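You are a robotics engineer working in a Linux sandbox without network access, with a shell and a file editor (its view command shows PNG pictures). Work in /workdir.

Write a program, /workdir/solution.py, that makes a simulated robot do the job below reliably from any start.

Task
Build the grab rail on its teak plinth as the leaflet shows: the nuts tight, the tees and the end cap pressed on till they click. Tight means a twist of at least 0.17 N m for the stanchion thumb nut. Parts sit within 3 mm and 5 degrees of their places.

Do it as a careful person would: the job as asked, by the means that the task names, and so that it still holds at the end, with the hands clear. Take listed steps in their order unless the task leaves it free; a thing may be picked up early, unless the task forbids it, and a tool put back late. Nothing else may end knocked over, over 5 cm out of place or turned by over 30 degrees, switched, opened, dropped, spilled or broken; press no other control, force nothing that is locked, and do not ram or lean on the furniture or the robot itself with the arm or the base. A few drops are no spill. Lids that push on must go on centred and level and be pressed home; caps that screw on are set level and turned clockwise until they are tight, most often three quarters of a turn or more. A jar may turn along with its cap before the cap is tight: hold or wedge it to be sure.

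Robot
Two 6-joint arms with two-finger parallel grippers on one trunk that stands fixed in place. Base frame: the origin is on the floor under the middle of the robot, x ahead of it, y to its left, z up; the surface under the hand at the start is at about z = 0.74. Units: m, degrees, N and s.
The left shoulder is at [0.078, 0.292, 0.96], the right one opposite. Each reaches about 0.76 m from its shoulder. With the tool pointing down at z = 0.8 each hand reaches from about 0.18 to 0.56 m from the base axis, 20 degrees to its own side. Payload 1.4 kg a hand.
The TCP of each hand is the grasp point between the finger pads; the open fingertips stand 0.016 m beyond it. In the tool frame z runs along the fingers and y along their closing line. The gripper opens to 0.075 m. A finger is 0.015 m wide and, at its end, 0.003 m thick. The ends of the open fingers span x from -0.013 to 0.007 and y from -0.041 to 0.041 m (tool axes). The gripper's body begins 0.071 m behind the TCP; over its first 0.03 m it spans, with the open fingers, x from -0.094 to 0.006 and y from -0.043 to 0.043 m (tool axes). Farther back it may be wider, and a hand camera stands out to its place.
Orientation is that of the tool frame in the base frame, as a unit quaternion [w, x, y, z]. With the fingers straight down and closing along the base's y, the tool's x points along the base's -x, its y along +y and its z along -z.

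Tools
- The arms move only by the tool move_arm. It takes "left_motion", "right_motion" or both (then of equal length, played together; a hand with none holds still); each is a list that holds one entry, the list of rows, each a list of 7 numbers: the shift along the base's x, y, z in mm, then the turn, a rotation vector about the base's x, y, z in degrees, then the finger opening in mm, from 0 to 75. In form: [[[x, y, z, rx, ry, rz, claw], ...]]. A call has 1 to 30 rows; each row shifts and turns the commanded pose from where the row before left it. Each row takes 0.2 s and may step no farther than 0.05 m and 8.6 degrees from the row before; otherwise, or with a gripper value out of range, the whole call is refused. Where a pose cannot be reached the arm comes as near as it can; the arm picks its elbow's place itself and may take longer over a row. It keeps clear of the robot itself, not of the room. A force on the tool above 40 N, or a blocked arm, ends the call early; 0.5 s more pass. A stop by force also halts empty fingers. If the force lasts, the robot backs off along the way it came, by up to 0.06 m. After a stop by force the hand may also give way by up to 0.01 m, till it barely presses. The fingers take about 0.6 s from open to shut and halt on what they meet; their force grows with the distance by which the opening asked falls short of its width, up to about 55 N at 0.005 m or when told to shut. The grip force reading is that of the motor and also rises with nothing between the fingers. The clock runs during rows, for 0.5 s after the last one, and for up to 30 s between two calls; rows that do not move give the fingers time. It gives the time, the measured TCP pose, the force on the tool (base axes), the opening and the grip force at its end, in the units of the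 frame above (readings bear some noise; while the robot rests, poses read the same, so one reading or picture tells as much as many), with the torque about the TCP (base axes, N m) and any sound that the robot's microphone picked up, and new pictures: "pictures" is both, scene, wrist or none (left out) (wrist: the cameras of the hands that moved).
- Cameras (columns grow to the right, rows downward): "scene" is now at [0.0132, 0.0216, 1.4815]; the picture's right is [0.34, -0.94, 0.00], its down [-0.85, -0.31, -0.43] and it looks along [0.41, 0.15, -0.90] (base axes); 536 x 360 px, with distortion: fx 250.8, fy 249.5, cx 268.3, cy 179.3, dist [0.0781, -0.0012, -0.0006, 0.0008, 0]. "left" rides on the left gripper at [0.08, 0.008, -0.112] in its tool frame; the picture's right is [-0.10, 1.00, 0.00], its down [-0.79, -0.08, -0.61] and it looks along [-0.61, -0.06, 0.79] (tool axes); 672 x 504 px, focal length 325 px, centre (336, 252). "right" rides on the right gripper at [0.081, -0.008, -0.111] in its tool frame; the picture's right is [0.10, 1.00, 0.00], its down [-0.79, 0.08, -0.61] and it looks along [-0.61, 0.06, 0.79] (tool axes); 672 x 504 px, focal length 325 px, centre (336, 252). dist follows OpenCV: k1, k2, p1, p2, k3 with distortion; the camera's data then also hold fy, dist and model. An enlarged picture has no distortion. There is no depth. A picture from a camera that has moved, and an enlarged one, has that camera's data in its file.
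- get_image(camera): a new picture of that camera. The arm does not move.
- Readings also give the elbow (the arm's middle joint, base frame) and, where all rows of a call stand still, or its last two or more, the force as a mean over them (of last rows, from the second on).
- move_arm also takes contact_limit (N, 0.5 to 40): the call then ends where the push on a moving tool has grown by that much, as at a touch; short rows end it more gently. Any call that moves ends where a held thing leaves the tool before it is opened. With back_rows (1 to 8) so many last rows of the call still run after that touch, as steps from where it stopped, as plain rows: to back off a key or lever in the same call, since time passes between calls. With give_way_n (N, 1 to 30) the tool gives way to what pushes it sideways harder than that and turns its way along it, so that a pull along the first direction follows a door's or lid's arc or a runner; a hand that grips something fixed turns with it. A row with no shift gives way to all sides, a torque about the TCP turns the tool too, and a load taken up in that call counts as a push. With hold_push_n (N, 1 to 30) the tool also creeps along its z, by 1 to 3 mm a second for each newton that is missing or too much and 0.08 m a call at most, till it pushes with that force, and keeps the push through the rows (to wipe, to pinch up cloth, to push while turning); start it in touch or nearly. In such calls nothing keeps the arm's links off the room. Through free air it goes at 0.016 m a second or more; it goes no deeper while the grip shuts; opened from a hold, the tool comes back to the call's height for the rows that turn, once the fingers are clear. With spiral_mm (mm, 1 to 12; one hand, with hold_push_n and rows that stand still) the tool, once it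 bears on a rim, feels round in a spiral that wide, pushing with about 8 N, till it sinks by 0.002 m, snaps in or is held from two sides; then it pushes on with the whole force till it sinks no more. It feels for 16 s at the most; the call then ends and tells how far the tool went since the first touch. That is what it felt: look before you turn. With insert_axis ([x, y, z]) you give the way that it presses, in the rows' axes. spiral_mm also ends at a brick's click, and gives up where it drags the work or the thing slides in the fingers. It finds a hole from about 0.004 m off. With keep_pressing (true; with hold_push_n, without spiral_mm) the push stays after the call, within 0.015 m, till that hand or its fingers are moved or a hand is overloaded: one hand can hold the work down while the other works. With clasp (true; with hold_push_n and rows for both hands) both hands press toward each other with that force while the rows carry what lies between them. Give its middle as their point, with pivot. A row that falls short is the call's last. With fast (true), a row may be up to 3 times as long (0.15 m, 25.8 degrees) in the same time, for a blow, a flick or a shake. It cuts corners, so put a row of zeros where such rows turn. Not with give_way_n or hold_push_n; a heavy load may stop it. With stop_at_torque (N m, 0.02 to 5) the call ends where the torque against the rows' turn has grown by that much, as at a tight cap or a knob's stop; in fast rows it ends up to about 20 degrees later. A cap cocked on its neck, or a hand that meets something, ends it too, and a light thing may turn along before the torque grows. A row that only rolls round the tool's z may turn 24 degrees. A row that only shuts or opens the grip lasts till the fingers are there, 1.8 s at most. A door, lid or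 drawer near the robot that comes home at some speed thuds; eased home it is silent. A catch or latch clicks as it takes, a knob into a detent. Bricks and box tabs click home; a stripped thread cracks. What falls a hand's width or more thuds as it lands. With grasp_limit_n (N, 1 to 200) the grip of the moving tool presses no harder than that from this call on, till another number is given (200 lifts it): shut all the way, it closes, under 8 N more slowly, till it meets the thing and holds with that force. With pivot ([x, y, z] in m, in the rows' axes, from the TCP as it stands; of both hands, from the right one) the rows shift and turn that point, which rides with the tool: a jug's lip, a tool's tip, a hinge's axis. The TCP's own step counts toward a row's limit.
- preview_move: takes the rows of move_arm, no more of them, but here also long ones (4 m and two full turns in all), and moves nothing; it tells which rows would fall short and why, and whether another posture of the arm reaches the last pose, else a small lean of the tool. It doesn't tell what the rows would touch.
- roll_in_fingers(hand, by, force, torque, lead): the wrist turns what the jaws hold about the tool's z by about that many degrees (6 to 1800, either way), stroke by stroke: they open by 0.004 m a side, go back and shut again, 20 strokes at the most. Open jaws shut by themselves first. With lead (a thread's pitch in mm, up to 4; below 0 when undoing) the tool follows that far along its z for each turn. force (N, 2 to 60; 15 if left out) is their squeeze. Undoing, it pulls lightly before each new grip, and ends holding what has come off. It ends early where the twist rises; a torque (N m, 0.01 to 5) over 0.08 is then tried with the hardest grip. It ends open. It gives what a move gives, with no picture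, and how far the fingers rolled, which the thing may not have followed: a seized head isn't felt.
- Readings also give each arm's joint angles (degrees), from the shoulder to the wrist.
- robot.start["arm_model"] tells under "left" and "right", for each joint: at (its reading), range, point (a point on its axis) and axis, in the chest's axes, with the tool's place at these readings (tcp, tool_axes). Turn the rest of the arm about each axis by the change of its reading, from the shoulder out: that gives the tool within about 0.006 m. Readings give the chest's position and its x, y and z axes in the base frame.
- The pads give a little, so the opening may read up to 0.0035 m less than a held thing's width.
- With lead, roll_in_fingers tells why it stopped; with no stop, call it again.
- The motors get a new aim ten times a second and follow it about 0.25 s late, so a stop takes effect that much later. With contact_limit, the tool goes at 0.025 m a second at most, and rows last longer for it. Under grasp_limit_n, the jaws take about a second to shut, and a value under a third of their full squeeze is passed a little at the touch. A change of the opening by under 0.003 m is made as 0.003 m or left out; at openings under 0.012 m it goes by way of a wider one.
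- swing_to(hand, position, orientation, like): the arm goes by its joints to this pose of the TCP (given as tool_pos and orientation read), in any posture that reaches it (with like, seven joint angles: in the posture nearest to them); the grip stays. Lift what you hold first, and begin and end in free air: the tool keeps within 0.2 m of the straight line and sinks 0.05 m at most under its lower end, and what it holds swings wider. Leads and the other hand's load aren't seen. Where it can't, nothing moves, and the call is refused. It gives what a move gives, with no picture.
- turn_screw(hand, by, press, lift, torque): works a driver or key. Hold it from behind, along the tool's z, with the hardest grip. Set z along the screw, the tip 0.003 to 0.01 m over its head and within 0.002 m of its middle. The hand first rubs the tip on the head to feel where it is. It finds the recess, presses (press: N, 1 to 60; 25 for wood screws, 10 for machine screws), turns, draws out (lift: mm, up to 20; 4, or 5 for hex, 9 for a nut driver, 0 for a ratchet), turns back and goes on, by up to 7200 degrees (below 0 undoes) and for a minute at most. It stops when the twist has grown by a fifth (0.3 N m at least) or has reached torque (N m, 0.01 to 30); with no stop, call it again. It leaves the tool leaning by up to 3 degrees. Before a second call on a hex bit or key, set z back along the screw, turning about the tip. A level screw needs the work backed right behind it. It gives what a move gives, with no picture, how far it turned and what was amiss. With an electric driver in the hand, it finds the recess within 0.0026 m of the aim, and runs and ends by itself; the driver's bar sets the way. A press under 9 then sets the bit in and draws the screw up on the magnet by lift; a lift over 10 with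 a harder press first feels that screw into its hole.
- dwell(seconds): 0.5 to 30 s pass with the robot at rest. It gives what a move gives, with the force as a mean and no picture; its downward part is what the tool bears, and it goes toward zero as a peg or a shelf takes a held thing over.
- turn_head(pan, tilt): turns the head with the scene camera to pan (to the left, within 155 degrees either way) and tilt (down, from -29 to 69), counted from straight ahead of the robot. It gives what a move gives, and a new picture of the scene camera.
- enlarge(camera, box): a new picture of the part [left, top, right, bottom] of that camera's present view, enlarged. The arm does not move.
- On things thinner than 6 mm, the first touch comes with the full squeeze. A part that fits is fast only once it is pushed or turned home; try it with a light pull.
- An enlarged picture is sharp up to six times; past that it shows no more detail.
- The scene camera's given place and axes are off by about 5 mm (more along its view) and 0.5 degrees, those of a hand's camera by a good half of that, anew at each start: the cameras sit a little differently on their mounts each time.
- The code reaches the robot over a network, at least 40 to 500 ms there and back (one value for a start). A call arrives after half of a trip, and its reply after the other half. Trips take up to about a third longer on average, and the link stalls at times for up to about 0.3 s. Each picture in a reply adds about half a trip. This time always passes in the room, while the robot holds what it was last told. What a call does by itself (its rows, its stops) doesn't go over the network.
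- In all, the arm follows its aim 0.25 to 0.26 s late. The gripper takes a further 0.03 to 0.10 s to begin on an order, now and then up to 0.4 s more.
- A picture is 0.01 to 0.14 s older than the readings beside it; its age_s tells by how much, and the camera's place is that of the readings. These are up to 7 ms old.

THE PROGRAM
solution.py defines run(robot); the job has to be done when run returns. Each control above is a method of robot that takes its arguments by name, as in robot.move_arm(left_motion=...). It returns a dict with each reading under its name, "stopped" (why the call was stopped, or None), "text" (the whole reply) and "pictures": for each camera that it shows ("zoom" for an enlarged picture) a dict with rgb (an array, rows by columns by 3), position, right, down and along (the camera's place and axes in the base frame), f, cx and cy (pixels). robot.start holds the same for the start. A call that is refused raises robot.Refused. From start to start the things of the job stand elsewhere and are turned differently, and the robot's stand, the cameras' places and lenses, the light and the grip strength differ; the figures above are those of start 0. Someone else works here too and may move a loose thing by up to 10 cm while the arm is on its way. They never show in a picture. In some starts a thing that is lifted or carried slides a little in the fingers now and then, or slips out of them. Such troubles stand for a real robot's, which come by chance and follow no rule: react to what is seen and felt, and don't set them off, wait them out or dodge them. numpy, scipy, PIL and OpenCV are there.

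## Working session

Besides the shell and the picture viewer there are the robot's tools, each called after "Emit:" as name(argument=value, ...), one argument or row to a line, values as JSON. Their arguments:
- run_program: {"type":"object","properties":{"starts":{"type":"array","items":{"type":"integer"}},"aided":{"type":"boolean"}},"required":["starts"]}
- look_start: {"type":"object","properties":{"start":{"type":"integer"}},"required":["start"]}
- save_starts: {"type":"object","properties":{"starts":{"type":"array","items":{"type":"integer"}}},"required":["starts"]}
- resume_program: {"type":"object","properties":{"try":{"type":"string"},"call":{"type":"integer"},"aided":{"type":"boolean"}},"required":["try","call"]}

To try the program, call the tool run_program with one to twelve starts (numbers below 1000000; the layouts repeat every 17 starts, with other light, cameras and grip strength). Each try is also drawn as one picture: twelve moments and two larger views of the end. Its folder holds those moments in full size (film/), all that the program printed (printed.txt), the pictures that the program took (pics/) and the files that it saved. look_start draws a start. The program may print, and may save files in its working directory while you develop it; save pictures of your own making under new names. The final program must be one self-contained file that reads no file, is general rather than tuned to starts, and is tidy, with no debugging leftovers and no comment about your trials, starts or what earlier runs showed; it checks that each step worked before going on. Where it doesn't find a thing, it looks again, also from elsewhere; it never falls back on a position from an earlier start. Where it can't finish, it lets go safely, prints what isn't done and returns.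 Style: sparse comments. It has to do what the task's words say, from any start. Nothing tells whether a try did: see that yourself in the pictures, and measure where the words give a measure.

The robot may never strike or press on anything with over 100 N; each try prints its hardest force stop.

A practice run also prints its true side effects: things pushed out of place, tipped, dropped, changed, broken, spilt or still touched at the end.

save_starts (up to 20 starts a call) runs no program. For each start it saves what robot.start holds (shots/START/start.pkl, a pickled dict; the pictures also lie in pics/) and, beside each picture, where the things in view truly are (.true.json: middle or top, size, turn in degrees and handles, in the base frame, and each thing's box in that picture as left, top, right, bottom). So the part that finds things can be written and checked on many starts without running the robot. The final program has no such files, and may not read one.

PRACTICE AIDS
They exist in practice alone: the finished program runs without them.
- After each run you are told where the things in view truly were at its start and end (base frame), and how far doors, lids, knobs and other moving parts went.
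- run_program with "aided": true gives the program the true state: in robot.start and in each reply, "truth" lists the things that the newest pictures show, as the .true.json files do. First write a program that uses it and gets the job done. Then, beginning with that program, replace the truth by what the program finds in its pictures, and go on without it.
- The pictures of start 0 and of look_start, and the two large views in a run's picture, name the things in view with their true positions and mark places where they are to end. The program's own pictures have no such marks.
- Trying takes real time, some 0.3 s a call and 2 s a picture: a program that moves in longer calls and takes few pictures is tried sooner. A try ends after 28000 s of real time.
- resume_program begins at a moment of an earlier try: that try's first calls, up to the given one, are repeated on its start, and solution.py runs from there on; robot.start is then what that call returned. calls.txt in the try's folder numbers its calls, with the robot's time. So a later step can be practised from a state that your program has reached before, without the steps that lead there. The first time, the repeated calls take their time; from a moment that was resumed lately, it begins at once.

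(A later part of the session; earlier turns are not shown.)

```bash
cd /workdir; cat src/g_hands.py
```

```text
# ---------------------------------------------------------------- moving things

REACH = 0.715
PARK = np.array([0, -55, 138, 8, 90, 0]) * DEG


class Move:
    """An arm and a grasp that take a thing to a place."""

    def __init__(self, arm, grasp, place):
        self.arm, self.grasp, self.place = arm, grasp, place


def awkward(q):
    """The cost of a wrist that is wound far round, and of an arm that is folded so that its elbow stands out."""
    return (q[..., 5] / 3) ** 2 + (np.maximum(q[..., 2] - 135 * DEG, 0) / (20 * DEG)) ** 2


def drawn_back(T, distance):
    return T @ shift(z=-distance)


class Hands(Body):
    def __init__(self, robot):
        super().__init__(robot)
        self.world = World(self.arms)
        self.sight = Sight(self, self.world)

    def other(self, arm):
        return self.right if arm is self.left else self.left

    def wake(self):
        """Folds both arms out of the scene camera's view; a hand that stands out to the side is lifted in over the stair rail."""
        for arm in self.arms:
            high = np.array([0, -35, 80, 0, 90, 0]) * DEG
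            over = [arm.q + np.array([0, -18, 0, -25, 0, 0]) * DEG, np.r_[arm.q[0], high[1:]], high] if arm.q[0] < -10 * DEG else []
            self.follow(arm, over + [PARK])
            self.regain_step(arm)

    def travel(self, arm, q):
        if not arm.in_step:
            self.regain_step(arm)
        self.follow(arm, self.world.route(arm, q), rest=1)

    def park(self, arm, fold=0):
        q = PARK + np.array([0, 0, 0, fold, 0, 0]) * DEG
        if np.abs(arm.q - q).max() > 3 * DEG and not arm.busy:
            self.travel(arm, q)

    def lines(self, goals, length):
        """Joint paths on which the tools go straight, by at most that many mm a row."""
        moves = {arm: gap(arm.tool(), T) for arm, T in goals.items()}
        count = max(math.ceil(max(norm(d[:3]) / (length * MM), norm(d[3:]) / (5 * DEG), 1)) for d in moves.values())
        paths = {arm: arm.solve(np.array([moved(arm.tool(), d * k / count) for k in range(1, count + 1)])) for arm, d in moves.items()}
        for arm, path in paths.items():
            if arm.room(path).min() < 0.5:
                raise Failed(f'the {arm.name} arm cannot reach')
        return paths

    def glide(self, arm, T, length=15):
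        self.play({arm: arm.lead(self.lines({arm: T}, length)[arm])})

    def run_up(self, arm, T, way, again=False):
        """Comes to a pose along a way, with each joint on the side of its play on which going on will keep it.

        Done again, it makes up for the lag that the joints have shown so far."""
        q, behind = arm.solve(np.array([T, shift(*(-8 * MM * way)) @ T]))
        if arm.room(np.array([q, behind])).min() < 0.5:
            raise Failed(f'the {arm.name} arm cannot reach')
        if self.world.clearance(arm, q, None, [(shape, B, 0) for shape, B, _ in self.world.obstacles(arm)], most=0)[0] < -3 * MM:
            raise Failed(f'no room for the {arm.name} hand')
        if not again:
            arm.sides, arm.lag, arm.run_ups = np.where(np.abs(q - behind) > 0.02 * DEG, np.sign(q - behind), 1), np.zeros(6), 0
        run = arm.sides * np.maximum(np.abs(q - behind), 0.6 * DEG)
        aim, back = arm.aims(q, arm.sides) + arm.lag, arm.aims(q - run, -arm.sides) + arm.lag
        first = np.linspace(arm.aim, back, 2 + int(norm(gap(arm.tool(), T)[:3]) / (12 * MM)))[1:]
        self.play({arm: np.vstack([first, back, aim - np.outer([0.9, 0.65, 0.4, 0.2, 0.07, 0], run)])})
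        arm.motion, arm.run_ups = arm.sides.copy(), arm.run_ups + 1
        arm.lag = arm.lag + (q - arm.middle()) / (arm.run_ups + 0.4)
        lag_log(arm, 0)
        note('   run', arm.run_ups, gap(T, arm.tool())[:3] / MM, np.round((q - arm.middle()) * arm.sides / DEG * 100))

    def advance(self, arm, T, length=4):
        """Goes on after a run-up."""
        path, start = self.lines({arm: T}, length)[arm], arm.middle()
        path = np.vstack([path[:-1], (np.vstack([start, path])[-2] + 2 * path[-1]) / 3, path[-1]])
        aims = arm.aims(path, np.sign(path[-1] - start)) + arm.lag
        self.play({arm: np.where(np.abs(path[-1] - start) > 0.3 * DEG, aims, arm.aim + path - start)})

    def strain(self, arm, T, force):
        """The aims at which the arm's soft joints press with a force, and without a twist, where the tool stands at T."""
        q = arm.solve(T)
        give = arm.jacobian(q, T[:3, 3])[:3].T @ force / STIFFNESS
        return arm.aims(q, np.clip(give / DEAD_BAND, -1, 1)) + give

    def set_claw(self, arm, opening, squeeze=200):
        arm.claw = opening
        self.play({arm: arm.aim[None]}, grasp_limit_n=squeeze)

    def rise(self, arm, height, along=EZ):
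        """Lifts the hand, tipping it where the wrist has no more room."""
        q = arm.solve(shift(*(height * along)) @ arm.tool())
        if arm.room(q) > 1:
            self.glide(arm, shift(*(height * along)) @ arm.tool(), 12)
        elif not np.isnan(q).any():
            self.follow(arm, [np.clip(q, arm.limits[0] + 2 * DEG, arm.limits[1] - 2 * DEG)], length=12)
        else:
            self.follow(arm, [arm.middle() - np.array([0, height / 0.6, 0, 0, 0, 0])], length=12)

    def take_view(self, arm, views, obstacles):
        """Goes to the cheapest of the views (cost, target, tool orientation, height in the picture, distance) that it can."""
        for _, target, R, height, distance in sorted(views, key=lambda view: view[0]):
            sight = arm.mount[:3, :3] @ np.array([0, -height, 1]) / math.hypot(height, 1)
            T = shift(*(target - R[:3, :3] @ (arm.mount[:3, 3] + distance * sight))) @ R
            q = arm.solve(T)
            if T[2, 3] > TABLE + 0.11 and arm.room(q) > 7 and self.world.clearance(arm, q, arm.claw, obstacles)[0] > 22 * MM:
                self.travel(arm, q)
                return True
        return False

    def calibrate(self, arm):
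        """Looks at the plinth from several sides to learn where the arm truly is."""
        world, side = self.world, 1 if arm is self.left else -1
        self.park(self.other(arm))
        for swing, pitch, lean in ((0, 5, 0), (60, 5, 0), (25, 30, -20), (-60, 5, 0), (-10, 15, 25)):
            target = apply(world.plinth.pose, (0, side * 30 * MM, PLINTH_TOP * MM))
            bearing = heading(target - arm.points[0])
            views = [(2 * (1 - ease) + abs(tip) / 20 + abs(distance - 0.25) * 10, target,
                      turn(EZ, bearing + side * swing * ease) @ turn(EX, side * lean * ease) @ pointing(EY, pitch + tip), 0.38, distance)
                     for ease, tip, distance in itertools.product((1, 0.7, 0.4, 0), (0, -12, 12, -24, 24), (0.25, 0.22, 0.28))]
            if self.take_view(arm, views, world.obstacles(arm)):
                view = self.look(arm)
                self.sight.fingers(arm, view)
                self.sight.plinth(arm, view, 35 * MM)
        if self.sight.calibrator.views[arm] < 3:
            raise Failed(f'the {arm.name} hand does not find the plinth')

    def within_reach(self, thing):
        """A thing's pose, drawn in if it seems to lie beyond the longest reach: so far out, places are known less well."""
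        way = min((thing.middle - arm.points[0] for arm in self.arms), key=norm) * (1, 1, 0)
        return shift(*way * min(0, REACH / norm(way) - 1)) @ thing.pose

    def moves(self, thing, start, places, arms, lift=30 * MM * EZ, lean=70, margins=(5.5, 3.5, 2), accept=None):
        """The best move of a thing from a pose to one of the places (pose, cost), where the tool may lean so far; or None."""
        found = grasps(thing.kind, start)
        if not found or not places:
            return None
        tools, costs = np.array([grasp.tool for grasp in found]), np.array([grasp.cost for grasp in found])
        above = np.array([drawn_back(grasp.tool, grasp.over + 14 * MM) for grasp in found])
        ends = np.array([T for T, _ in places])[:, None] @ tools
        upright = ends[..., 2, 2] < -math.cos(lean * DEG)
        up, options, poses = shift(z=4 * MM), [], {}
        for arm in (arm for arm in arms if not arm.busy):
            taking = arm.solve(np.stack([up @ start @ tools, start @ above, shift(z=22 * MM) @ start @ tools], -3))
            usable = np.flatnonzero((arm.room(taking).min(-1) > 2) & upright.any(0))
            if len(usable):
                T = ends[:, usable]
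                giving = arm.solve(np.stack([up @ T, drawn_back(T, 30 * MM), shift(*lift) @ T], -3))
                room = arm.room(giving).min(-1) * upright[:, usable]
                cost = (costs[usable] + np.array([c for _, c in places])[:, None] + (10 / np.maximum(room, 1)) ** 1.5
                        + (8 / arm.room(taking[usable]).min(-1)) ** 1.5 + awkward(giving[..., 0, :]) + awkward(taking[usable, 0]))
                options += [(cost[p, g], arm, usable[g], p, taking[usable[g]], giving[p, g]) for p, g in zip(*np.nonzero(room > 4))]
                poses[arm] = self.world.obstacles(arm, [thing], alone=not self.other(arm).busy)
        options.sort(key=lambda option: option[0])
        known, accepted = {}, {}

        def clearance(arm, q, opening):
            key = arm, np.round(q[0] / (0.7 * DEG)).tobytes()
            if key not in known:
                known[key] = self.world.clearance(arm, q, opening, poses[arm], most=8 * MM).min()
            return known[key]

        for margin in margins:
            for _, arm, g, p, taking, giving in options:
                grasp = found[g]
                if clearance(arm, taking, grasp.opening) < margin * MM:
                    continue
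                if clearance(arm, giving, grasp.width + 8) < min(margin, 4) * MM:
                    continue
                if accept and p not in accepted:
                    accepted[p] = accept(settled(thing.kind, places[p][0]))
                if accepted.get(p, True):
                    return Move(arm, grasp, places[p][0])
        return None

    def approach(self, arm, thing, grasp):
        """Brings the open hand over a thing and measures it; False if it is not where it was thought to be."""
        self.park(self.other(arm))
        obstacles = self.world.obstacles(arm)
        T = thing.pose @ grasp.tool
        arm.claw = max(grasp.opening, 50)
        views = [arm.solve(drawn_back(T, grasp.over + distance * MM)) for distance in (58, 43, 28, 14)]
        views = [q for q in views if arm.room(q) > 2]
        if not views:
            raise Failed(f'no place from which to look at the {thing.name}')
        self.travel(arm, views[int(np.argmax(self.world.clearance(arm, views, arm.claw, obstacles, most=20 * MM)))])
        before = thing.pose
        if not self.sight.loose(self.look(arm, thing, 28 * MM), thing, 22 * MM, 180 if thing.name == 'tee' else 20):
            raise Missing(f'the {thing.name} is not where it was')
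        change = gap(before @ grasp.tool, thing.pose @ grasp.tool)
        return norm(change[:3]) < 6 * MM and norm(change[3:]) < 6 * DEG

    def pick(self, arm, thing, grasp):
        """Pinches a thing that the hand has approached, and lifts it a little."""
        arm.claw = grasp.opening
        T, over = self.within_reach(thing) @ grasp.tool, grasp.over
        self.run_up(arm, drawn_back(T, over), T[:3, 2])
        for _ in range(3):
            if not self.sight.loose(self.look(arm, thing), thing, 6 * MM, 5):
                raise Missing(f'the {thing.name} is not where it was')
            T = self.within_reach(thing) @ grasp.tool
            miss = norm(gap(arm.tool(), drawn_back(T, over))[:3])
            if miss > 2 * MM:
                self.run_up(arm, drawn_back(T, over), T[:3, 2], again=True)
            if miss < 5 * MM:
                break
        self.advance(arm, T, 5)
        note('pick', thing.name, gap(T, arm.tool())[:3] / MM, arm.force, arm.q / DEG)
        if norm(gap(arm.tool(), T)[:3]) > 2 * MM:
            self.run_up(arm, T, T[:3, 2], again=True)
            note('pick again', gap(T, arm.tool())[:3] / MM, arm.force)
        if norm(gap(arm.tool(), T)[:3]) > 4 * MM:
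            raise Failed(f'the fingers do not get round the {thing.name}')
        self.set_claw(arm, 0, thing.kind.squeeze)
        if abs(arm.width + 1 - grasp.width) > 4:
            raise Missing(f'the fingers did not close on the {thing.name}')
        grip = inv(arm.tool()) @ thing.pose
        pinch = inv(grasp.tool)
        grip[1, 3] = pinch[1, 3]
        arm.load, arm.weight, arm.way_out = thing, thing.kind.weight, EZ
        thing.grip, thing.seat, thing.share = grip, None, 0.8
        self.rise(arm, 22 * MM)
        self.check_load(arm)

    def check_load(self, arm):
        if not self.holds(arm):
            raise Missing(f'the {arm.load.name} has left the fingers')

    def holds(self, arm):
        return arm.load is not None and arm.width > arm.load.kind.pinches[0][2] - 6

    def release(self, arm, extra=9):
        thing, tool = arm.load, arm.tool()
        thing.pose, arm.load = tool @ thing.grip, None
        self.set_claw(arm, min(75, arm.width + extra + 1))

    def measure(self, arm, load=True, eye=None):
        """Sees the plinth, and the thing in the hand, in one picture of that hand or of the eye."""
        eye = eye or arm
        view = self.look(eye)
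        if not self.sight.plinth(eye, view, learn=eye is arm):
            raise Missing('the plinth is not where it was')
        if arm.load:
            self.check_load(arm)
            if load and arm.load.shape.radius < SMALL:
                view = self.look(arm, arm.load)
            if load and not (self.sight.held if eye is arm else self.sight.watched)(arm, view):
                raise Missing(f'the {arm.load.name} is not in the fingers as it should be')
        return view

    def seated(self, arm, thing, heights):
        """Measures the plinth and a thing on it, which may stand at these heights (mm) over its seat; gives its pose there, or None."""
        view = self.measure(arm)
        return self.sight.seated(self.look(arm, thing) if thing.shape.radius < SMALL else view, thing, [(0, 0, z) for z in heights])

    def tool_for(self, arm, seat, offset=(0, 0, 0)):
        """The tool pose that puts its load at a seat on the plinth, shifted by an offset in mm."""
        return self.world.plinth.pose @ shift(*np.multiply(offset, MM)) @ seat @ inv(arm.load.grip)

    def line_up(self, arm, seat, way, distance, points, eye=None, within=1.0 * MM):
        """Brings the held thing to a distance (mm) from its seat, back along a way, with its points in line with their places."""
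        for attempt in range(4):
            self.run_up(arm, self.tool_for(arm, seat, way * distance), -self.world.plinth.pose[:3, :3] @ way, attempt > 0)
            self.measure(arm, eye=eye)
            error = apply(inv(self.world.plinth.pose) @ arm.load.pose, points) - apply(seat, points)
            note('line_up', attempt, error.ravel() / MM, gap(inv(self.world.plinth.pose) @ arm.load.pose, seat)[3:] / DEG)
            if np.linalg.norm(error - np.outer(error @ way, way), axis=1).max() < within * (1 + attempt / 3):
                break

    def height_over(self, arm, seat, way=EZ):
        self.world.settle()
        return ((inv(self.world.plinth.pose) @ arm.load.pose)[:3, 3] - seat[:3, 3]) @ way / MM

    def wiggle(self, arm, T, way, radius, pivot=None, push=0.0):
        """Moves the tool round a pose in a spiral, pushing against a way with so many N; about a pivot, the radius is an angle."""
        u = np.cross(way, EX if abs(way[0]) < 0.7 else EZ)
        s = np.linspace(0, 1, 26)
        ring = radius * np.sqrt(s) * np.exp(1j * 2 * math.pi * 3.2 * np.sqrt(s))
        offsets = [z.real * u + z.imag * np.cross(way, u) for z in (*ring, ring[-1] / 2, 0j)]
        moves = [shift(*offset) if pivot is None else pose(pivot, rot(offset)) @ pose(-pivot) for offset in offsets]
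        give = arm.jacobian(arm.q, T[:3, 3])[:3].T @ way * -push / STIFFNESS
        self.play({arm: arm.lead(arm.solve(np.array(moves) @ T)) + give})
```

```bash
cd /workdir; cat src/h_work.py
```

```text
# ---------------------------------------------------------------- fetching and placing

class Work(Hands):
    def survey(self):
        """Looks over the table with both arms folded away; if things are missing, again with the hands held otherwise."""
        world = self.world
        for fold, pan in ((0, 0), (-45, 8)):
            for arm in self.arms:
                self.park(arm, fold)
            found = Survey(*scene_views(self.robot, pan, TILES), world)
            note('survey', [(thing.name, *(thing.middle / MM).round().astype(int).tolist()) for thing in found.things if thing.seat is None], found.corner / MM)
            plinth, mounted, self.plinth_from_head = found.things[0], world.mounted(), found.things[0].middle
            for thing in found.things:
                thing.pose = shift(*world.skew) @ thing.pose
            if not world.things or norm((plinth.middle - world.plinth.middle)[:2]) > 14 * MM:
                self.sight.calibrator.forget_place(plinth.pose, 6 if world.things else 3, 1)
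            else:
                plinth = world.plinth
            world.things = ([plinth] + mounted + [arm.load for arm in self.arms if arm.load]
                            + [thing for thing in found.things[1:] if thing.seat is None])
            world.corner, world.clutter = found.corner + world.skew[:2], found.clutter
            if all(len(world.all(name)) == looks[0] for name, looks in LOOKS.items()):
                break

    def attempt(self, step, *what, tries=6):
        """Does a step; after trouble, frees the hands, looks round and does it anew."""
        for done in range(tries):
            try:
                if done:
                    self.recover()
                return step(*what)
            except Exception as trouble:
                note_trouble(self, step, trouble)
                if done == tries - 1:
                    raise

    def recover(self):
        free = [arm for arm in self.arms if not arm.busy]
        for arm in free:
            if not arm.in_step:
                self.regain_step(arm)
            if not self.holds(arm):
                arm.load = None
                self.set_claw(arm, min(75, max(arm.claw, arm.width + 10)))
            if arm.tool()[2, 3] < TABLE + 0.17:
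                self.rise(arm, 42 * MM, arm.way_out if arm.load else -arm.tool()[:3, 2])
                arm.way_out = EZ
        if not self.right.busy:
            self.survey()
        for arm in free:
            if arm.load:
                self.put_away(arm)

    def spots(self, thing, toward):
        """Free places, on the table or the plinth, at which a thing may be put down: (pose, cost)."""
        world, reach = self.world, thing.shape.radius
        grid = [(x, y, TABLE) for x in np.arange(0.27, 0.6, 0.025) for y in world.corner[1] - np.arange(0.04, 0.8, 0.025)
                if min(x - world.corner[0], world.corner[1] - y) > reach + 15 * MM]
        points = np.vstack([grid, apply(world.plinth.pose, box((-20, 0, 20), (-20, 0, 20), (PLINTH_TOP,)))])
        free = np.full(len(points), np.inf)
        for shape, T, _ in world.obstacles(self.left, [thing], alone=True):
            for height in (4 * MM, 20 * MM):
                distance = np.min([solid.distance(apply(inv(T), points + height * EZ)) for solid in shape.solids[:1 if shape is PLINTH else None]], 0)
                free = np.minimum(free, np.where((points[:, 2] > TABLE) & (shape is PLINTH), np.inf, distance))
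        cost = (np.linalg.norm(points - thing.middle, axis=1) + np.linalg.norm(points - toward, axis=1)) / 0.2 + 0.04 / np.maximum(free - reach, MM)
        chosen = []
        for k in np.argsort(cost):
            if free[k] > reach + 12 * MM and all(norm(points[k] - points[i]) > 45 * MM for i in chosen):
                chosen.append(k)
        return [(points[k], cost[k]) for k in chosen[:16]]

    def put_down_places(self, thing, spots, rests):
        places = []
        for (point, cost), (rest, _) in itertools.product(spots, rests):
            middle = apply(rest, thing.shape.middle) * (1, 1, 0)
            # A tee that is set on the rim of its foot rights itself.
            tips = [(shift(side * 14.8 * MM) @ turn(EY, side * 12) @ shift(-side * 14.8 * MM), 2.0) for side in SIDES if rest[2, 3] > 30 * MM]
            places += [(shift(*point) @ turn(EZ, a) @ tip @ shift(*-middle) @ rest, cost + more)
                       for a in range(0, 360, 60 if thing.kind.round else 20) for tip, more in [(FLAT, 0), *tips]]
        return places

    def plan(self, thing, final, toward):
        """The next move toward the one that final(pose) gives, and whether it is that one itself."""
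        start = self.within_reach(thing)
        move = final(start)
        if move:
            return move, True
        spots = self.spots(thing, toward)

        def relay(start, accept, rests):
            for first in range(0, len(spots), 4):
                move = self.moves(thing, start, self.put_down_places(thing, spots[first:first + 4], rests), self.arms, accept=accept)
                if move:
                    return move

        ready = thing.kind.rests[-1:]
        move = relay(start, final, ready) or relay(start, lambda T: relay(T, final, ready), [resting(thing.kind, start)])
        if not move:
            raise Failed(f'no way to take the {thing.name} to its place')
        return move, False

    def fetch(self, thing, final, toward, take=True):
        """Takes a thing into the hand as final(pose) asks, or only readies it: it is put elsewhere where one grasp will not do."""
        for _ in range(4):
            for _ in range(3):
                move, direct = self.plan(thing, final, toward)
                if direct and not take:
                    return move
                if self.approach(move.arm, thing, move.grasp):
                    break
            self.pick(move.arm, thing, move.grasp)
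            if direct:
                return move
            self.put_down(move.arm, move.place)
        raise Failed(f'the {thing.name} could not be taken up as it has to be')

    def put_down(self, arm, place):
        thing = arm.load
        self.travel(arm, arm.solve(shift(z=22 * MM) @ place @ inv(thing.grip)))
        self.check_load(arm)
        T = place @ inv(thing.grip)
        self.run_up(arm, shift(z=6 * MM) @ T, -EZ)
        self.advance(arm, shift(z=-2 * MM) @ T, 2)
        self.release(arm)
        thing.pose = settled(thing.kind, pose((*thing.pose[:2, 3], place[2, 3]), place[:3, :3]))
        self.withdraw(arm)

    def put_away(self, arm):
        """Lays down what a hand holds, in whatever way it may sit in the fingers."""
        thing = arm.load
        self.sight.held(arm, self.look(arm, thing))
        obstacles = self.world.obstacles(arm)
        places = self.put_down_places(thing, self.spots(thing, thing.middle), thing.kind.rests)
        tools = np.array([T @ inv(thing.grip) for T, _ in places])
        q = arm.solve(np.stack([shift(z=4 * MM) @ tools, shift(z=25 * MM) @ tools], 1))
        for k in np.argsort([cost for _, cost in places] + 6 * tools[:, 2, 2] + 20 / np.maximum(arm.room(q).min(-1), 1)):
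            if arm.room(q[k]).min() > 3 and self.world.clearance(arm, q[k], arm.width + 10, obstacles).min() > 2 * MM:
                self.travel(arm, q[k, 1])
                try:
                    self.play({arm: arm.lead(self.lines({arm: shift(z=-6 * MM) @ tools[k]}, 3)[arm])}, contact_limit=6)
                except Stopped:
                    pass
                self.release(arm)
                self.regain_step(arm)
                self.withdraw(arm)
                return self.survey()
        raise Failed(f'no place to lay the {thing.name} down')

    def withdraw(self, arm, distance=40 * MM):
        self.rise(arm, distance, -arm.tool()[:3, 2])

    def bring(self, name, seats, way, distance, lean, arms=None, take=True):
        """Fetches the handiest loose thing of a sort and holds it some way (mm) off one of the seats; gives the arm and that seat."""
        world = self.world
        loose = [thing for thing in world.all(name) if thing.seat is None]
        if not loose:
            raise Missing(f'no {name} is to be seen')
        side = np.sign(seats[0][1, 3])
        thing = max(loose, key=lambda thing: side * thing.middle[1])

        def final(start):
            places = [(world.plinth.pose @ seat, 0) for seat in seats]
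            return self.moves(thing, start, places, arms or self.arms, world.plinth.pose[:3, :3] @ way * distance * MM, lean)

        move = self.fetch(thing, final, (world.plinth.pose @ seats[0])[:3, 3], take)
        seat = min(seats, key=lambda T: norm(gap(world.plinth.pose @ T, move.place)))
        if take:
            self.travel(move.arm, move.arm.solve(self.tool_for(move.arm, seat, way * distance)))
            move.arm.way_out = world.plinth.pose[:3, :3] @ way
        return move.arm, seat

    def enter(self, arm, seat, way, drop, depth, points):
        """Brings the held thing onto what it meets that far (mm) from its seat, and makes sure that it has gone on by depth."""
        self.measure(arm)
        for _ in range(5):
            self.line_up(arm, seat, way, drop + 4, points)
            self.advance(arm, self.tool_for(arm, seat, way * (drop - depth - 2)), 2.5)
            self.measure(arm, load=False)
            note('ENTRY', arm.load.name, drop, '%.1f' % self.height_over(arm, seat, way), arm.force)
            if self.height_over(arm, seat, way) < drop - 0.7 * depth:
                return
            self.wiggle(arm, self.tool_for(arm, seat, way * (drop - depth)), way, 4.5 * MM)
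            self.sight.calibrator.loosen(2, 1)
            self.measure(arm, load=False)
            note('WIGGLE', '%.1f' % self.height_over(arm, seat, way), arm.force)
            if self.height_over(arm, seat, way) < drop - 0.5 * depth:
                return
            self.rise(arm, 14 * MM, way)
            self.measure(arm)
        raise Failed(f'the {arm.load.name} does not go on')

    def press(self, poses, forces):
        """Pushes each hand, where it stands at its pose, with a growing share of its force (N) till something clicks."""
        self.heard, last = '', {arm: arm.aim for arm in poses}
        try:
            for share in np.linspace(0.25, 1, 7):
                self.play({arm: np.linspace(arm.aim, self.strain(arm, T, share * forces[arm]), 5)[[1, 2, 3, 4, 4]] for arm, T in poses.items()})
                note('press', '%.2f' % share, [(arm.force, gap(T, arm.tool()) / UNITS) for arm, T in poses.items()], self.heard)
                if 'snap' in self.heard or 'click' in self.heard:
                    return True
            return False
        finally:
            self.play({arm: np.linspace(arm.aim, last[arm], 8)[1:] for arm in poses})

    def let_go(self, arm, seat):
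        thing = arm.load
        self.release(arm)
        thing.seat = seat
        self.sight.calibrator.loosen(2, 1)
        self.withdraw(arm)

    def leave(self, arm, seat, heights=(0,)):
        """Lets go of a thing at its seat, draws back and measures how it sits."""
        thing = arm.load
        self.let_go(arm, seat)
        for _ in range(3):
            T = self.seated(arm, thing, heights)
            note('LEFT', thing.name, T is not None and gap(seat, T) / UNITS)
            if T is not None:
                return
            self.rise(arm, 20 * MM)
        thing.seat = None
        raise Missing(f'the {thing.name} is not at its place')
```

```bash
cd /workdir; cat src/j_job.py src/m_run.py
```

```text
# ---------------------------------------------------------------- the steps of the leaflet

STUDS = box((50, -50), (0,), (0,))
NUT_START = 41.0


def turns(seat, axis, angles):
    return [seat @ turn(axis, angle) for angle in angles]


class Stanchions(Work):
    def at_seat(self, name, seat):
        for thing in self.world.all(name):
            if thing.seat is not None and norm((thing.seat - seat)[:2, 3]) < 10 * MM:
                return thing

    def make_room(self):
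        """Slides the plinth away from the robot if the hands could not turn the near nuts."""
        world = self.world
        T = world.plinth.pose
        if apply(T, box((-50,), (-100, 100), (0,)))[:, 0].min() > 0.238:
            return
        rest = world.one('rest')
        farthest = apply(rest.pose, REST.points)[:, 0].min() - PLINTH.high[0] + 40 * MM
        goal = pose((min(0.308, farthest), T[1, 3], TABLE))
        self.drag([goal, shift(-10 * MM) @ goal])
        self.survey()

    def drag(self, goals):
        """Takes the plinth by its far studs and slides it through these poses."""
        world, grips = self.world, {}
        for arm, side in zip(self.arms, SIDES):
            obstacles = world.obstacles(arm, [world.plinth])
            options = []
            for yaw, pitch in itertools.product(range(-30, 46, 15), (-10, 0, 10)):
                grip = shift(50 * MM, side * 100 * MM, 36 * MM) @ turn(EZ, -side * yaw) @ pointing(EY, pitch) @ shift(0, 0, -8 * MM)
                q = arm.solve(np.array([shift(z=z) @ T @ grip for T in (world.plinth.pose, *goals) for z in (0, 40 * MM)]))
                if arm.room(q).min() > 3:
                    room = world.clearance(arm, q[:2], 30, obstacles, most=15 * MM).min() / MM
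                    options.append((room + min(arm.room(q).min(), 12) - abs(pitch) / 4 - abs(yaw) / 10, grip))
            if not options:
                raise Failed('the plinth is out of reach')
            grips[arm] = max(options, key=lambda option: option[0])[1]
            arm.claw = 30
            self.travel(arm, arm.solve(shift(z=40 * MM) @ world.plinth.pose @ grips[arm]))
            self.measure(arm)
            self.run_up(arm, shift(z=22 * MM) @ world.plinth.pose @ grips[arm], -EZ)
            self.advance(arm, world.plinth.pose @ grips[arm])
        for arm in self.arms:
            self.set_claw(arm, 0)
        note('studs', [arm.width for arm in self.arms])
        if min(arm.width for arm in self.arms) < 2:
            raise Missing('the fingers missed a stud')
        for goal in goals:
            lag = np.zeros((2, 3))
            for _ in range(3):
                paths = self.lines({arm: shift(*more) @ goal @ grips[arm] for arm, more in zip(self.arms, lag)}, 4)
                self.play({arm: arm.lead(path) for arm, path in paths.items()})
                studs = np.array([arm.tool()[:3, 3] - (goal @ grips[arm])[:3, 3] for arm in self.arms]) * (1, 1, 0)
                note('drag', studs.ravel() / MM, [arm.force for arm in self.arms])
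                if np.abs(studs[:, 0]).max() < 2.5 * MM:
                    break
                lag = np.clip(lag - studs * (1, 0, 0), -20 * MM, 20 * MM)
        self.play({arm: arm.q[None] for arm in self.arms})
        world.plinth.pose = goals[-1]
        self.sight.calibrator.forget_place(goals[-1], 8, 3)
        for arm in self.arms:
            self.set_claw(arm, 30)
            self.rise(arm, 45 * MM)
            self.measure(arm)

    def lay(self, name, side):
        """Puts a pad or a stanchion over a pair of studs."""
        height = PLINTH_TOP if name == 'pad' else PAD_TOP
        drop = STUD_TOP - height
        arm, seat = self.bring(name, turns(shift(0, side * 100 * MM, height * MM), EZ, (0, 180)), EZ, drop + 20, 21)
        self.enter(arm, seat, EZ, drop, 6, STUDS)
        self.advance(arm, self.tool_for(arm, seat, (0, 0, -2)), 3)
        self.leave(arm, seat)

    def set_nut(self, stud):
        drop = STUD_TOP - NUT_START
        arm, seat = self.bring('nut', turns(shift(*stud[:2], NUT_START * MM), EZ, range(0, 360, 20)), EZ, drop + 20, 26)
        self.enter(arm, seat, EZ, drop, 5, np.zeros((1, 3)))
        self.leave(arm, seat, (0, 3))

    def fasten(self, stud):
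        if not self.at_seat('nut', shift(*stud)):
            self.set_nut(stud)
        self.screw(stud)

    def set_tee(self, side):
        drop = POST_TOP + 35 - RAIL_HEIGHT
        arm, seat = self.bring('tee', turns(shift(0, side * 100 * MM, RAIL_HEIGHT * MM), EZ, (0, 180)), EZ, drop + 20, 12)
        self.enter(arm, seat, EZ, drop, 6, box((0,), (-20, 20), (-35,)))
        self.advance(arm, self.tool_for(arm, seat, (0, 0, 4)), 2.5)
        if not self.press({arm: self.tool_for(arm, seat, (0, 0, 2))}, {arm: -38 * EZ}):
            raise Failed('a tee does not click')
        self.leave(arm, seat, (0, 6))

    def nut_tool(self, nut, yaw, pitch):
        """The tool pose that pinches a nut on its stud, with the fingertips clear of the plate."""
        T = shift(*nut.seat[:3, 3]) @ shift(z=9 * MM) @ turn(EZ, yaw) @ pointing(EY, pitch) @ shift(MM, 0, -10 * MM)
        T[2, 3] += nut.seat[2, 3] + (6 - pitch / 10) * MM - apply(T, FINGERTIPS)[:, 2].min()
        return self.world.plinth.pose @ T

    def stroke_window(self, nut):
        """The arm, its pitch and the first and last heading of the longest handy stroke."""
        yaws, options = np.arange(-180, 181, 3), []
        seat, nut.seat = nut.seat, shift(*nut.seat[:2, 3], PLATE_TOP * MM)
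        for arm, pitch in itertools.product(self.arms, (-10, 0, 10, 20, 30)):
            tools = np.array([self.nut_tool(nut, yaw, pitch) for yaw in yaws])
            q = arm.solve(tools)
            good = (arm.room(q) > 3.5) & (arm.room(arm.solve(shift(z=32 * MM) @ tools)) > 1)
            if good.any():
                obstacles = self.world.obstacles(arm, [nut], alone=True)
                good[good] = self.world.clearance(arm, q[good], 31, obstacles, most=8 * MM) > 2 * MM
            for first, last in np.flatnonzero(np.diff(np.r_[0, good, 0])).reshape(-1, 2) - (0, 1):
                while last - first > 46:
                    first, last = (first + 1, last) if abs(q[first, 5]) > abs(q[last, 5]) else (first, last - 1)
                span = yaws[last] - yaws[first]
                stretch = max(0, 30 - arm.room(q[first:last + 1] * (1, 1, 1, 1, 1, 0)).min()) / 100
                options.append((span * (1 - abs(pitch) / 80 - stretch), span, arm, pitch, yaws[last], yaws[first]))
        nut.seat = seat
        options = [option for option in options if option[1] > 24]
        if not options:
            raise Failed('no room to turn a nut')
        return max(options, key=lambda option: option[0])[2:]

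    def screw(self, stud):
        """Runs a nut down its stud, stroke by stroke, till its twist rises."""
        nut = self.at_seat('nut', shift(*stud))
        arm, pitch, first, last = self.stroke_window(nut)
        note('window', arm.name, pitch, first, last)
        self.park(self.other(arm))
        arm.claw = 36
        self.travel(arm, arm.solve(shift(z=25 * MM) @ self.nut_tool(nut, first, pitch)))
        self.measure(arm)
        self.run_up(arm, shift(z=14 * MM) @ self.nut_tool(nut, first, pitch), -EZ)
        self.advance(arm, self.nut_tool(nut, first, pitch))
        trim, stops, turned_by = np.zeros(3), 0, (NUT_START - nut.seat[2, 3] / MM) * 360
        for stroke in itertools.count():
            yaws = np.linspace(first, last, math.ceil((first - last) / (13 if turned_by < 1900 else 7)) + 1)
            path = arm.solve(np.array([shift(*trim) @ self.nut_tool(nut, yaw, pitch) for yaw in yaws]))
            try:
                self.play({arm: np.c_[np.vstack([arm.aim, arm.lead(path[1:])]), [0] * len(yaws)]}, fast=True,
                          grasp_limit_n=40 if turned_by < 2700 else 200, stop_at_torque=0.3)
                stops = 0
            except Stopped as stop:
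                if 'torque' not in str(stop):
                    raise
                stops += 1
            if abs(arm.width - 24) > 4:
                raise Missing('the fingers did not close on the nut')
            yaw = heading((inv(self.world.plinth.pose) @ arm.tool())[:3, 1]) - 90
            turned_by += wrap(first - yaw - 90) + 90
            nut.seat = shift(*stud[:2], max(PLATE_TOP, NUT_START - turned_by / 360) * MM)
            note('stroke', stroke, '%.0f' % turned_by, 'tq %.2f' % arm.torque[2], 'w %.1f' % arm.width, stops, nut_truth(nut))
            if stops:
                self.set_claw(arm, 32)
                self.regain_step(arm)
                path = np.vstack([path[yaws > first - wrap(first - yaw - 90) - 91], arm.middle()])
            if stops >= (1 if turned_by > 1700 else 3) or turned_by > 3600:
                break
            self.play({arm: np.c_[np.vstack([arm.aim, arm.lead(path[-2::-1])]), [32] * len(path)]}, fast=True)
            trim += 0.4 * gap(arm.tool(), self.nut_tool(nut, first, pitch))[:3]
            if stroke % 6 == 5:
                self.sight.plinth(arm, self.look(arm))
        self.set_claw(arm, 36)
        self.withdraw(arm)
        T = self.seated(arm, nut, (0, 3, 6))
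        note('nut seat', T is not None and T[:3, 3] / MM)
        if not stops or T is None or T[2, 3] > (PLATE_TOP + 3.5) * MM:
            nut.seat = shift(*stud[:2], NUT_START * MM)
            raise Failed('a nut is not tight')


# ---------------------------------------------------------------- the whole job

class Job(Rail):
    def steps(self):
        sides = {1: 'left', -1: 'right'}
        return ([('finding the parts', self.begin), ('making room', self.make_room)]
                + [(f'the {sides[side]} {name}', self.lay, name, side) for name in ('pad', 'stanchion') for side in SIDES]
                + [(f'nut {k + 1}', self.fasten, stud) for k, stud in enumerate(box((50, -50), (100, -100), (0,))[[0, 2, 1, 3]])]
                + [(f'the {sides[side]} tee', self.set_tee, side) for side in SIDES]
                + [('the grip and the tube', self.thread_tube), ('the end cap', self.set_cap), ('centring the grip', self.finish)])

    def begin(self):
        if not self.world.things:
            self.survey()
        for arm in self.arms:
            self.calibrate(arm)
        self.world.skew = (self.world.plinth.middle - self.plinth_from_head) * (1, 1, 0)
        self.survey()

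    def give_up(self):
        """Lays down what the hands hold and takes them away."""
        for _ in range(3):
            try:
                if self.right.busy:
                    self.right.busy = False
                    self.let_go(self.right, on_rail(0))
                self.recover()
                for arm in self.arms:
                    self.park(arm)
                return
            except Exception as trouble:
                print('While letting go:', trouble)

    def build(self, first=0):
        steps = self.steps()
        for k, (name, *step) in enumerate(steps[first:], first):
            try:
                self.attempt(*step)
            except Exception as trouble:
                print(f'Stopped at {name}: {trouble}. Not done:', ', '.join(step[0] for step in steps[k:]))
                return self.give_up()
            checkpoint(self, k + 1)
        print('The grab rail is built.')


def run(robot):
    job = Job(robot)
    job.wake()
    job.build()
```

```bash
cd /workdir; cat src/d_arm.py src/a_math.py
```

```text
# ---------------------------------------------------------------- arms

JOINTS = [0, 1, 3, 4, 5, 6]
UPRIGHT = np.array([0, 0, 90, 90, 90, 0]) * DEG
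SMALL = 40 * MM
STIFFNESS = np.array([80, 80, 80, 20, 15, 15])
DEAD_BAND = np.array([0.24, 0.6, 0.42, 0.37, 0.44, 0.34]) * DEG
# Calibration of an arm: joint offsets, joint play, sag under load, camera mount, arm base.
CALIBRATION = np.r_[[0] * 6, np.array([0.2, 0.1, 0.1, 0.1, 0.12, 0.14]) * DEG, np.array([0.03, 0.03, 0.4]) * DEG, [0] * 12]
CALIBRATION_SPREAD = np.r_[[2 * DEG] * 6, [0.08 * DEG] * 6, np.array([0.06, 0.06, 0.3]) * DEG,
                           2 * MM, 2 * MM, 3.5 * MM, [0.3 * DEG] * 3, [1.5 * MM] * 3, [0.2 * DEG] * 3]


def from_quaternion(w, x, y, z):
    return Rotation.from_quat([x, y, z, w]).as_matrix()


class Arm:
    """Kinematics of one arm. Joint angles are those that the motors read; poses are true ones."""

    def __init__(self, name, start):
        model, chest = start['arm_model'][name], np.array(start['chest position'])
        self.name = name
        self.limits = np.radians(model['range'])[JOINTS].T
        self.set_zero(np.radians(model['at'])[JOINTS], np.array(model['axis'])[JOINTS], np.array(model['point'])[JOINTS] + chest,
                      pose(model['tcp'] + chest, Rotation.from_matrix(np.array(model['tool_axes']).T).as_matrix()))
        self.lens = View(start['pictures'][name])
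        self.mount = inv(self.home) @ self.lens.pose
        self.q = self.zero
        home, axes, points = self.chain(UPRIGHT)
        self.set_zero(UPRIGHT, axes, points, home)
        self.calibration = CALIBRATION.copy()
        self.hold()
        self.motion, self.sides, self.lag, self.run_ups = np.zeros(6), np.ones(6), np.zeros(6), 0
        self.claw, self.width = 75.0, start[name + '_width'] / MM
        self.force, self.torque = np.zeros(3), np.zeros(3)
        self.load, self.busy, self.weight, self.way_out = None, False, 0.0, EZ

    def hold(self):
        """Takes the present pose for the commanded one, which is about right after a stop."""
        self.aim, self.command, self.in_step = self.q.copy(), self.chain(self.q)[0], False

    def set_zero(self, zero, axes, points, home):
        self.zero, self.axes, self.points, self.home = zero, axes / np.linalg.norm(axes, axis=1)[:, None], points, home
        self.screws = np.zeros((6, 4, 4))
        for screw, axis, point in zip(self.screws, self.axes, points):
            screw[:3, :3], screw[:3, 3] = np.cross(np.eye(3), axis), np.cross(point, axis)
        self.wrist = np.r_[points[5, :2], points[4, 2]]

    def chain(self, q):
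        """Tool pose, joint axes and joint points of an ideal arm."""
        angle = (q - self.zero)[..., None, None]
        steps = np.eye(4) + np.sin(angle) * self.screws + (1 - np.cos(angle)) * (self.screws @ self.screws)
        for i in range(1, 6):
            steps[..., i, :, :] = steps[..., i - 1, :, :] @ steps[..., i, :, :]
        axes = (steps[..., :3, :3] @ self.axes[..., None])[..., 0]
        points = (steps[..., :3, :3] @ self.points[..., None])[..., 0] + steps[..., :3, 3]
        return steps[..., 5, :, :] @ self.home, axes, points

    def jacobian(self, q, point):
        _, axes, points = self.chain(q)
        return np.vstack([np.cross(axes, point - points).T, axes.T])

    def bend(self, q, motion, calibration):
        """True minus read joint angles."""
        T, axes, points = self.chain(q + calibration[:6])
        masses = [(1.3, (points[..., 1, :] + points[..., 2, :]) / 2), (1.0, (points[..., 2, :] + points[..., 3, :]) / 2),
                  (0.45, points[..., 4, :]), (0.4, points[..., 5, :]), (0.6, points[..., 5, :] + 0.04 * T[..., :3, 2])]
        torque = np.zeros(q.shape)
        for last, (mass, centre) in enumerate(masses, 2):
            arm = centre[..., None, :] - points
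            torque[..., :last] += 9.8 * mass * (axes[..., 1] * arm[..., 0] - axes[..., 0] * arm[..., 1])[..., :last]
        sag = np.r_[0, calibration[12:15], calibration[14], 0]
        return calibration[:6] + calibration[6:12] * np.clip(torque / 0.12 - motion, -1, 1) + sag * torque

    def true_chain(self, q, motion=0.0, calibration=None):
        calibration = self.calibration if calibration is None else calibration
        T, _, points = self.chain(q + self.bend(q, motion, calibration))
        base = shift(*self.points[0]) @ twist(calibration[21:]) @ shift(*-self.points[0])
        return base @ T, apply(base, points)

    def tool(self):
        return self.true_chain(self.q, self.motion)[0]

    def camera_mount(self, calibration=None):
        return self.mount @ twist((self.calibration if calibration is None else calibration)[15:21])

    def camera(self, calibration=None):
        return self.true_chain(self.q, self.motion, calibration)[0] @ self.camera_mount(calibration)

    def solve(self, T, motion=0.0):
        """Joint angles for tool poses; NaN where the arm is too short."""
        T = shift(*self.points[0]) @ inv(twist(self.calibration[21:])) @ shift(*-self.points[0]) @ T @ inv(self.home)
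        wrist = T[..., :3, :3] @ self.wrist + T[..., :3, 3] - self.points[0]
        azimuth = np.arctan2(wrist[..., 1], wrist[..., 0])
        rows = (T[..., 0, :3] + 1j * T[..., 1, :3]) * np.exp(-1j * azimuth)[..., None]
        R = np.stack([rows.real, rows.imag, T[..., 2, :3]], -2)
        pitch, lean = np.arctan2(R[..., 0, 2], R[..., 2, 2]), -np.arcsin(np.clip(R[..., 1, 2], -1, 1))
        roll = np.arctan2(R[..., 1, 0], R[..., 1, 1])
        # In the arm's plane, points are complex numbers: height + i * reach.
        shoulder, elbow, knuckle, end = ((p - self.points[0]) @ (1j, 0, 1) for p in (*self.points[1:4], self.wrist))
        span = wrist[..., 2] + 1j * np.hypot(wrist[..., 0], wrist[..., 1]) - (end - knuckle) * np.exp(1j * pitch) - shoulder
        upper, fore = elbow - shoulder, knuckle - elbow
        cosine = (abs(span) ** 2 - abs(upper) ** 2 - abs(fore) ** 2) / (2 * abs(upper) * abs(fore))
        fold = np.arccos(np.where(abs(cosine) < 1, cosine, np.nan)) - np.angle(fore / upper)
        lift = np.angle(span * np.conj(upper + fore * np.exp(1j * fold)))
        q = UPRIGHT + np.stack([azimuth * self.axes[0, 2], lift, fold, wrap(pitch - lift - fold, 2 * math.pi),
                                lean * self.axes[4, 0], roll * self.axes[5, 2]], -1)
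        return q - self.bend(q - self.calibration[:6], motion, self.calibration)

    def room(self, q):
        """Degrees left to the nearest joint limit or to a stretched elbow."""
        low = np.r_[self.limits[0, :2], 17 * DEG, self.limits[0, 3:]]
        return np.nan_to_num(np.minimum(q - low, self.limits[1] - q).min(-1) / DEG, nan=-99)

    def read(self, reply):
        q = np.radians(reply[self.name + '_joint angles'])[JOINTS]
        T = self.chain(q)[0]
        weight = np.repeat([1 / (0.1 * MM), 1 / (0.04 * DEG)], 3)
        J = self.jacobian(q, T[:3, 3]) * weight[:, None]
        error = gap(T, pose(reply[self.name + '_tool_pos'], from_quaternion(*reply[self.name + '_orientation']))) * weight
        self.follow(q + np.linalg.solve(J.T @ J + np.eye(6) / (0.03 * DEG) ** 2, J.T @ error))
        self.width = reply[self.name + '_width'] / MM
        self.force, self.torque = np.array(reply[self.name + '_ft_force']), np.array(reply[self.name + '_ft_torque'])

    def follow(self, q):
        """Keeps track of the side of its play on which each joint lies."""
        self.motion = np.clip(self.motion + (q - self.q) / np.maximum(self.calibration[6:12], 0.05 * DEG), -1, 1)
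        self.q = q

    def middle(self):
        """The angles that give the present pose with each joint in the middle of its play."""
        return self.q + self.bend(self.q, self.motion, self.calibration) - self.bend(self.q, 0.0, self.calibration)

    def lead(self, path):
        """Aims that make the joints follow a path, in spite of friction and play."""
        side, last, sides = np.zeros(6), self.middle(), []
        for q in path:
            side = np.where(np.abs(q - last) > 0.04 * DEG, np.sign(q - last), side)
            last = np.where(np.abs(q - last) > 0.04 * DEG, q, last)
            sides.append(side)
        sides = np.array(sides)
        return np.where(sides == 0, self.q + np.clip(self.aim - self.q, -DEAD_BAND, DEAD_BAND), self.aims(path, sides))

    def aims(self, q, sides):
        aims = q + self.bend(q, 0.0, self.calibration) - self.bend(q, sides, self.calibration) + sides * DEAD_BAND
        if self.load:
            T, axes, points = self.chain(q)
            lever = (T @ self.load.grip @ np.r_[self.load.shape.middle, 1])[..., None, :3] - points
            aims += self.weight * np.cross(axes, lever)[..., 2] / STIFFNESS
        return aims

    def steps(self, waypoints, length, angle):
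        """Joint waypoints cut into steps of at most this many mm and degrees."""
        path = []
        for a, b in zip(waypoints[:-1], waypoints[1:]):
            T = self.chain(np.linspace(a, b, 9))[0]
            moves = np.array([gap(A, B) for A, B in zip(T[:-1], T[1:])])
            count = max(8 * np.linalg.norm(moves[:, :3], axis=1).max() / (length * MM),
                        8 * np.linalg.norm(moves[:, 3:], axis=1).max() / (angle * DEG), np.abs(b - a).max() / (1.6 * angle * DEG))
            path += list(np.linspace(a, b, math.ceil(count + 1e-6) + 1)[1:])


class Body:
    """The calls to the robot, with both arms' readings and commanded poses kept up to date."""

    def __init__(self, robot):
        self.robot = robot
        self.arms = self.left, self.right = Arm('left', robot.start), Arm('right', robot.start)
        self.heard = ''
        self.heed(robot.start)

    def heed(self, reply):
        for arm in self.arms:
            arm.read(reply)
        self.heard += ' '.join(line for line in reply['text'].splitlines() if line.startswith(('sound', 'heard')))
        return reply

    def rows(self, arm, aims):
        """Rows in whole tenths of a mm, as the robot takes them, and the commanded pose that they end at."""
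        command, rows = arm.command, []
        for T, opening in zip(arm.chain(aims[:, :6])[0], aims[:, 6]):
            step = gap(command, T) / UNITS
            rows.append([*step[:3].round(1), *step[3:].round(2), opening])
            command = moved(command, rows[-1][:6] * UNITS)
        return np.array(rows), command

    def fit_rows(self, aims, stride):
        """Gives the arms' rows an opening, makes them equal in number, and splits those that are too long."""
        count = max(map(len, aims.values()))
        aims = {arm: np.vstack([rows] + [rows[-1]] * (count - len(rows))) for arm, rows in aims.items()}
        aims = {arm: rows if rows.shape[1] > 6 else np.c_[rows, [arm.claw] * count] for arm, rows in aims.items()}
        rows = np.array([self.rows(arm, rows)[0] for arm, rows in aims.items()]) / stride
        size = np.maximum(np.linalg.norm(rows[..., :3], axis=-1) / 48, np.linalg.norm(rows[..., 3:6], axis=-1) / 8.3).max(0)
        at = np.concatenate([k + np.linspace(0, 1, int(n) + 2)[1:] for k, n in enumerate(size)])
        return {arm: np.array([np.interp(at, np.arange(count + 1), column) for column in np.vstack([[*arm.aim, rows[0, 6]], rows]).T]).T
                for arm, rows in aims.items()}, len(at)

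    def play(self, aims, **options):
        """Sends each arm's rows of aims (six angles, perhaps an opening); raises Stopped if the robot ends the call early."""
        aims, count = self.fit_rows(aims, 3 if options.get('fast') else 1)
        for first in range(0, count, 30):
            part = {arm: rows[first:first + 30] for arm, rows in aims.items()}
            sent = {arm: self.rows(arm, rows) for arm, rows in part.items()}
            reply = self.robot.move_arm(**{arm.name + '_motion': [rows.tolist()] for arm, (rows, _) in sent.items()}, **options)
            for arm, rows in part.items():
                arm.claw = rows[-1, 6]
                if not reply['stopped']:
                    for aim in rows[:-1, :6] if np.abs(rows[:, :6] - arm.q).max() > 3 * DEG else []:
                        arm.follow(aim)
                    arm.aim, arm.command = rows[-1, :6], sent[arm][1]
            self.heed(reply)
            if reply['stopped']:
                for arm in part:
                    arm.hold()
                raise Stopped(reply['stopped'])
        return reply

    def regain_step(self, arm):
        """Makes the commanded pose known again."""
        arm.hold()
        x, y, z, w = Rotation.from_matrix(arm.command[:3, :3]).as_quat()
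        self.heed(self.robot.swing_to(hand=arm.name, position=arm.command[:3, 3].tolist(), orientation=[w, x, y, z]))
        arm.in_step = True

    def follow(self, arm, waypoints, length=42, angle=7, rest=0):
        path = arm.steps([arm.middle(), *waypoints], length, angle)
        aims = arm.lead(path)
        return self.play({arm: np.vstack([aims] + [aims[-1]] * rest)})

    def look(self, arm, thing=None, margin=14 * MM):
        """A picture of a hand's camera; of a small thing, an enlarged one."""
        if thing and thing.shape.radius < SMALL:
            size = arm.lens.size
            middle = apply(thing.grip if thing is arm.load else inv(arm.tool()) @ thing.pose, thing.shape.middle)
            middle = apply(inv(arm.camera_mount()), middle)
            half = size * np.clip(arm.lens.f * (0.85 * thing.shape.radius + margin) / middle[2] / size[1], 1 / 8, 1 / 2)
            centre = np.clip(arm.lens.project(middle), half, size - half)
            view = View(self.robot.enlarge(camera=arm.name, box=[*map(int, centre - half), *map(int, centre + half)])['pictures']['zoom'])
        else:
            view = View(self.robot.get_image(camera=arm.name)['pictures'][arm.name])
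        T = view.pose @ inv(arm.mount)
        now = arm.chain(arm.q)[0]
        J = arm.jacobian(arm.q, now[:3, 3])
        arm.follow(arm.q + np.linalg.solve(J.T @ J + 1e-4 * np.eye(6), J.T @ gap(now, T)))
        view.pose = arm.camera()
        return view
import functools
import itertools
import math

import cv2
import numpy as np
from scipy.spatial import ConvexHull
from scipy.spatial.transform import Rotation

MM = 1e-3
DEG = math.pi / 180
UNITS = np.repeat([MM, DEG], 3)
TABLE = 0.74
EX, EY, EZ = np.eye(3)


class Failed(Exception):
    """A step did not work."""


class Missing(Failed):
    """A thing is not where it was thought to be."""


class Stopped(Failed):
    """The robot ended a move early."""


# ---------------------------------------------------------------- poses

def rot(v):
    return cv2.Rodrigues(np.asarray(v, float))[0]


def rotvec(R):
    return Rotation.from_matrix(R).as_rotvec()


def pose(p=(0, 0, 0), R=None):
    T = np.eye(4)
    T[:3, 3] = p
    if R is not None:
        T[:3, :3] = R
    return T


def turn(axis, degrees):
    return pose(R=rot(np.asarray(axis) * degrees * DEG))


def shift(x=0.0, y=0.0, z=0.0):
    return pose((x, y, z))


def twist(x):
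    return pose(x[:3], rot(x[3:6]))


def inv(T):
    return pose(-T[:3, :3].T @ T[:3, 3], T[:3, :3].T)


def apply(T, P):
    return np.asarray(P) @ T[:3, :3].T + T[:3, 3]


def gap(A, B):
    """Shift and rotation vector, in base axes, that take pose A to pose B."""
    return np.r_[B[:3, 3] - A[:3, 3], rotvec(B[:3, :3] @ A[:3, :3].T)]


def moved(T, d):
    return pose(T[:3, 3] + d[:3], rot(d[3:]) @ T[:3, :3])


def heading(v):
    return math.degrees(math.atan2(v[1], v[0]))


def wrap(degrees, period=360):
    return (degrees + period / 2) % period - period / 2


def norm(v):
    return float(np.linalg.norm(v))
```

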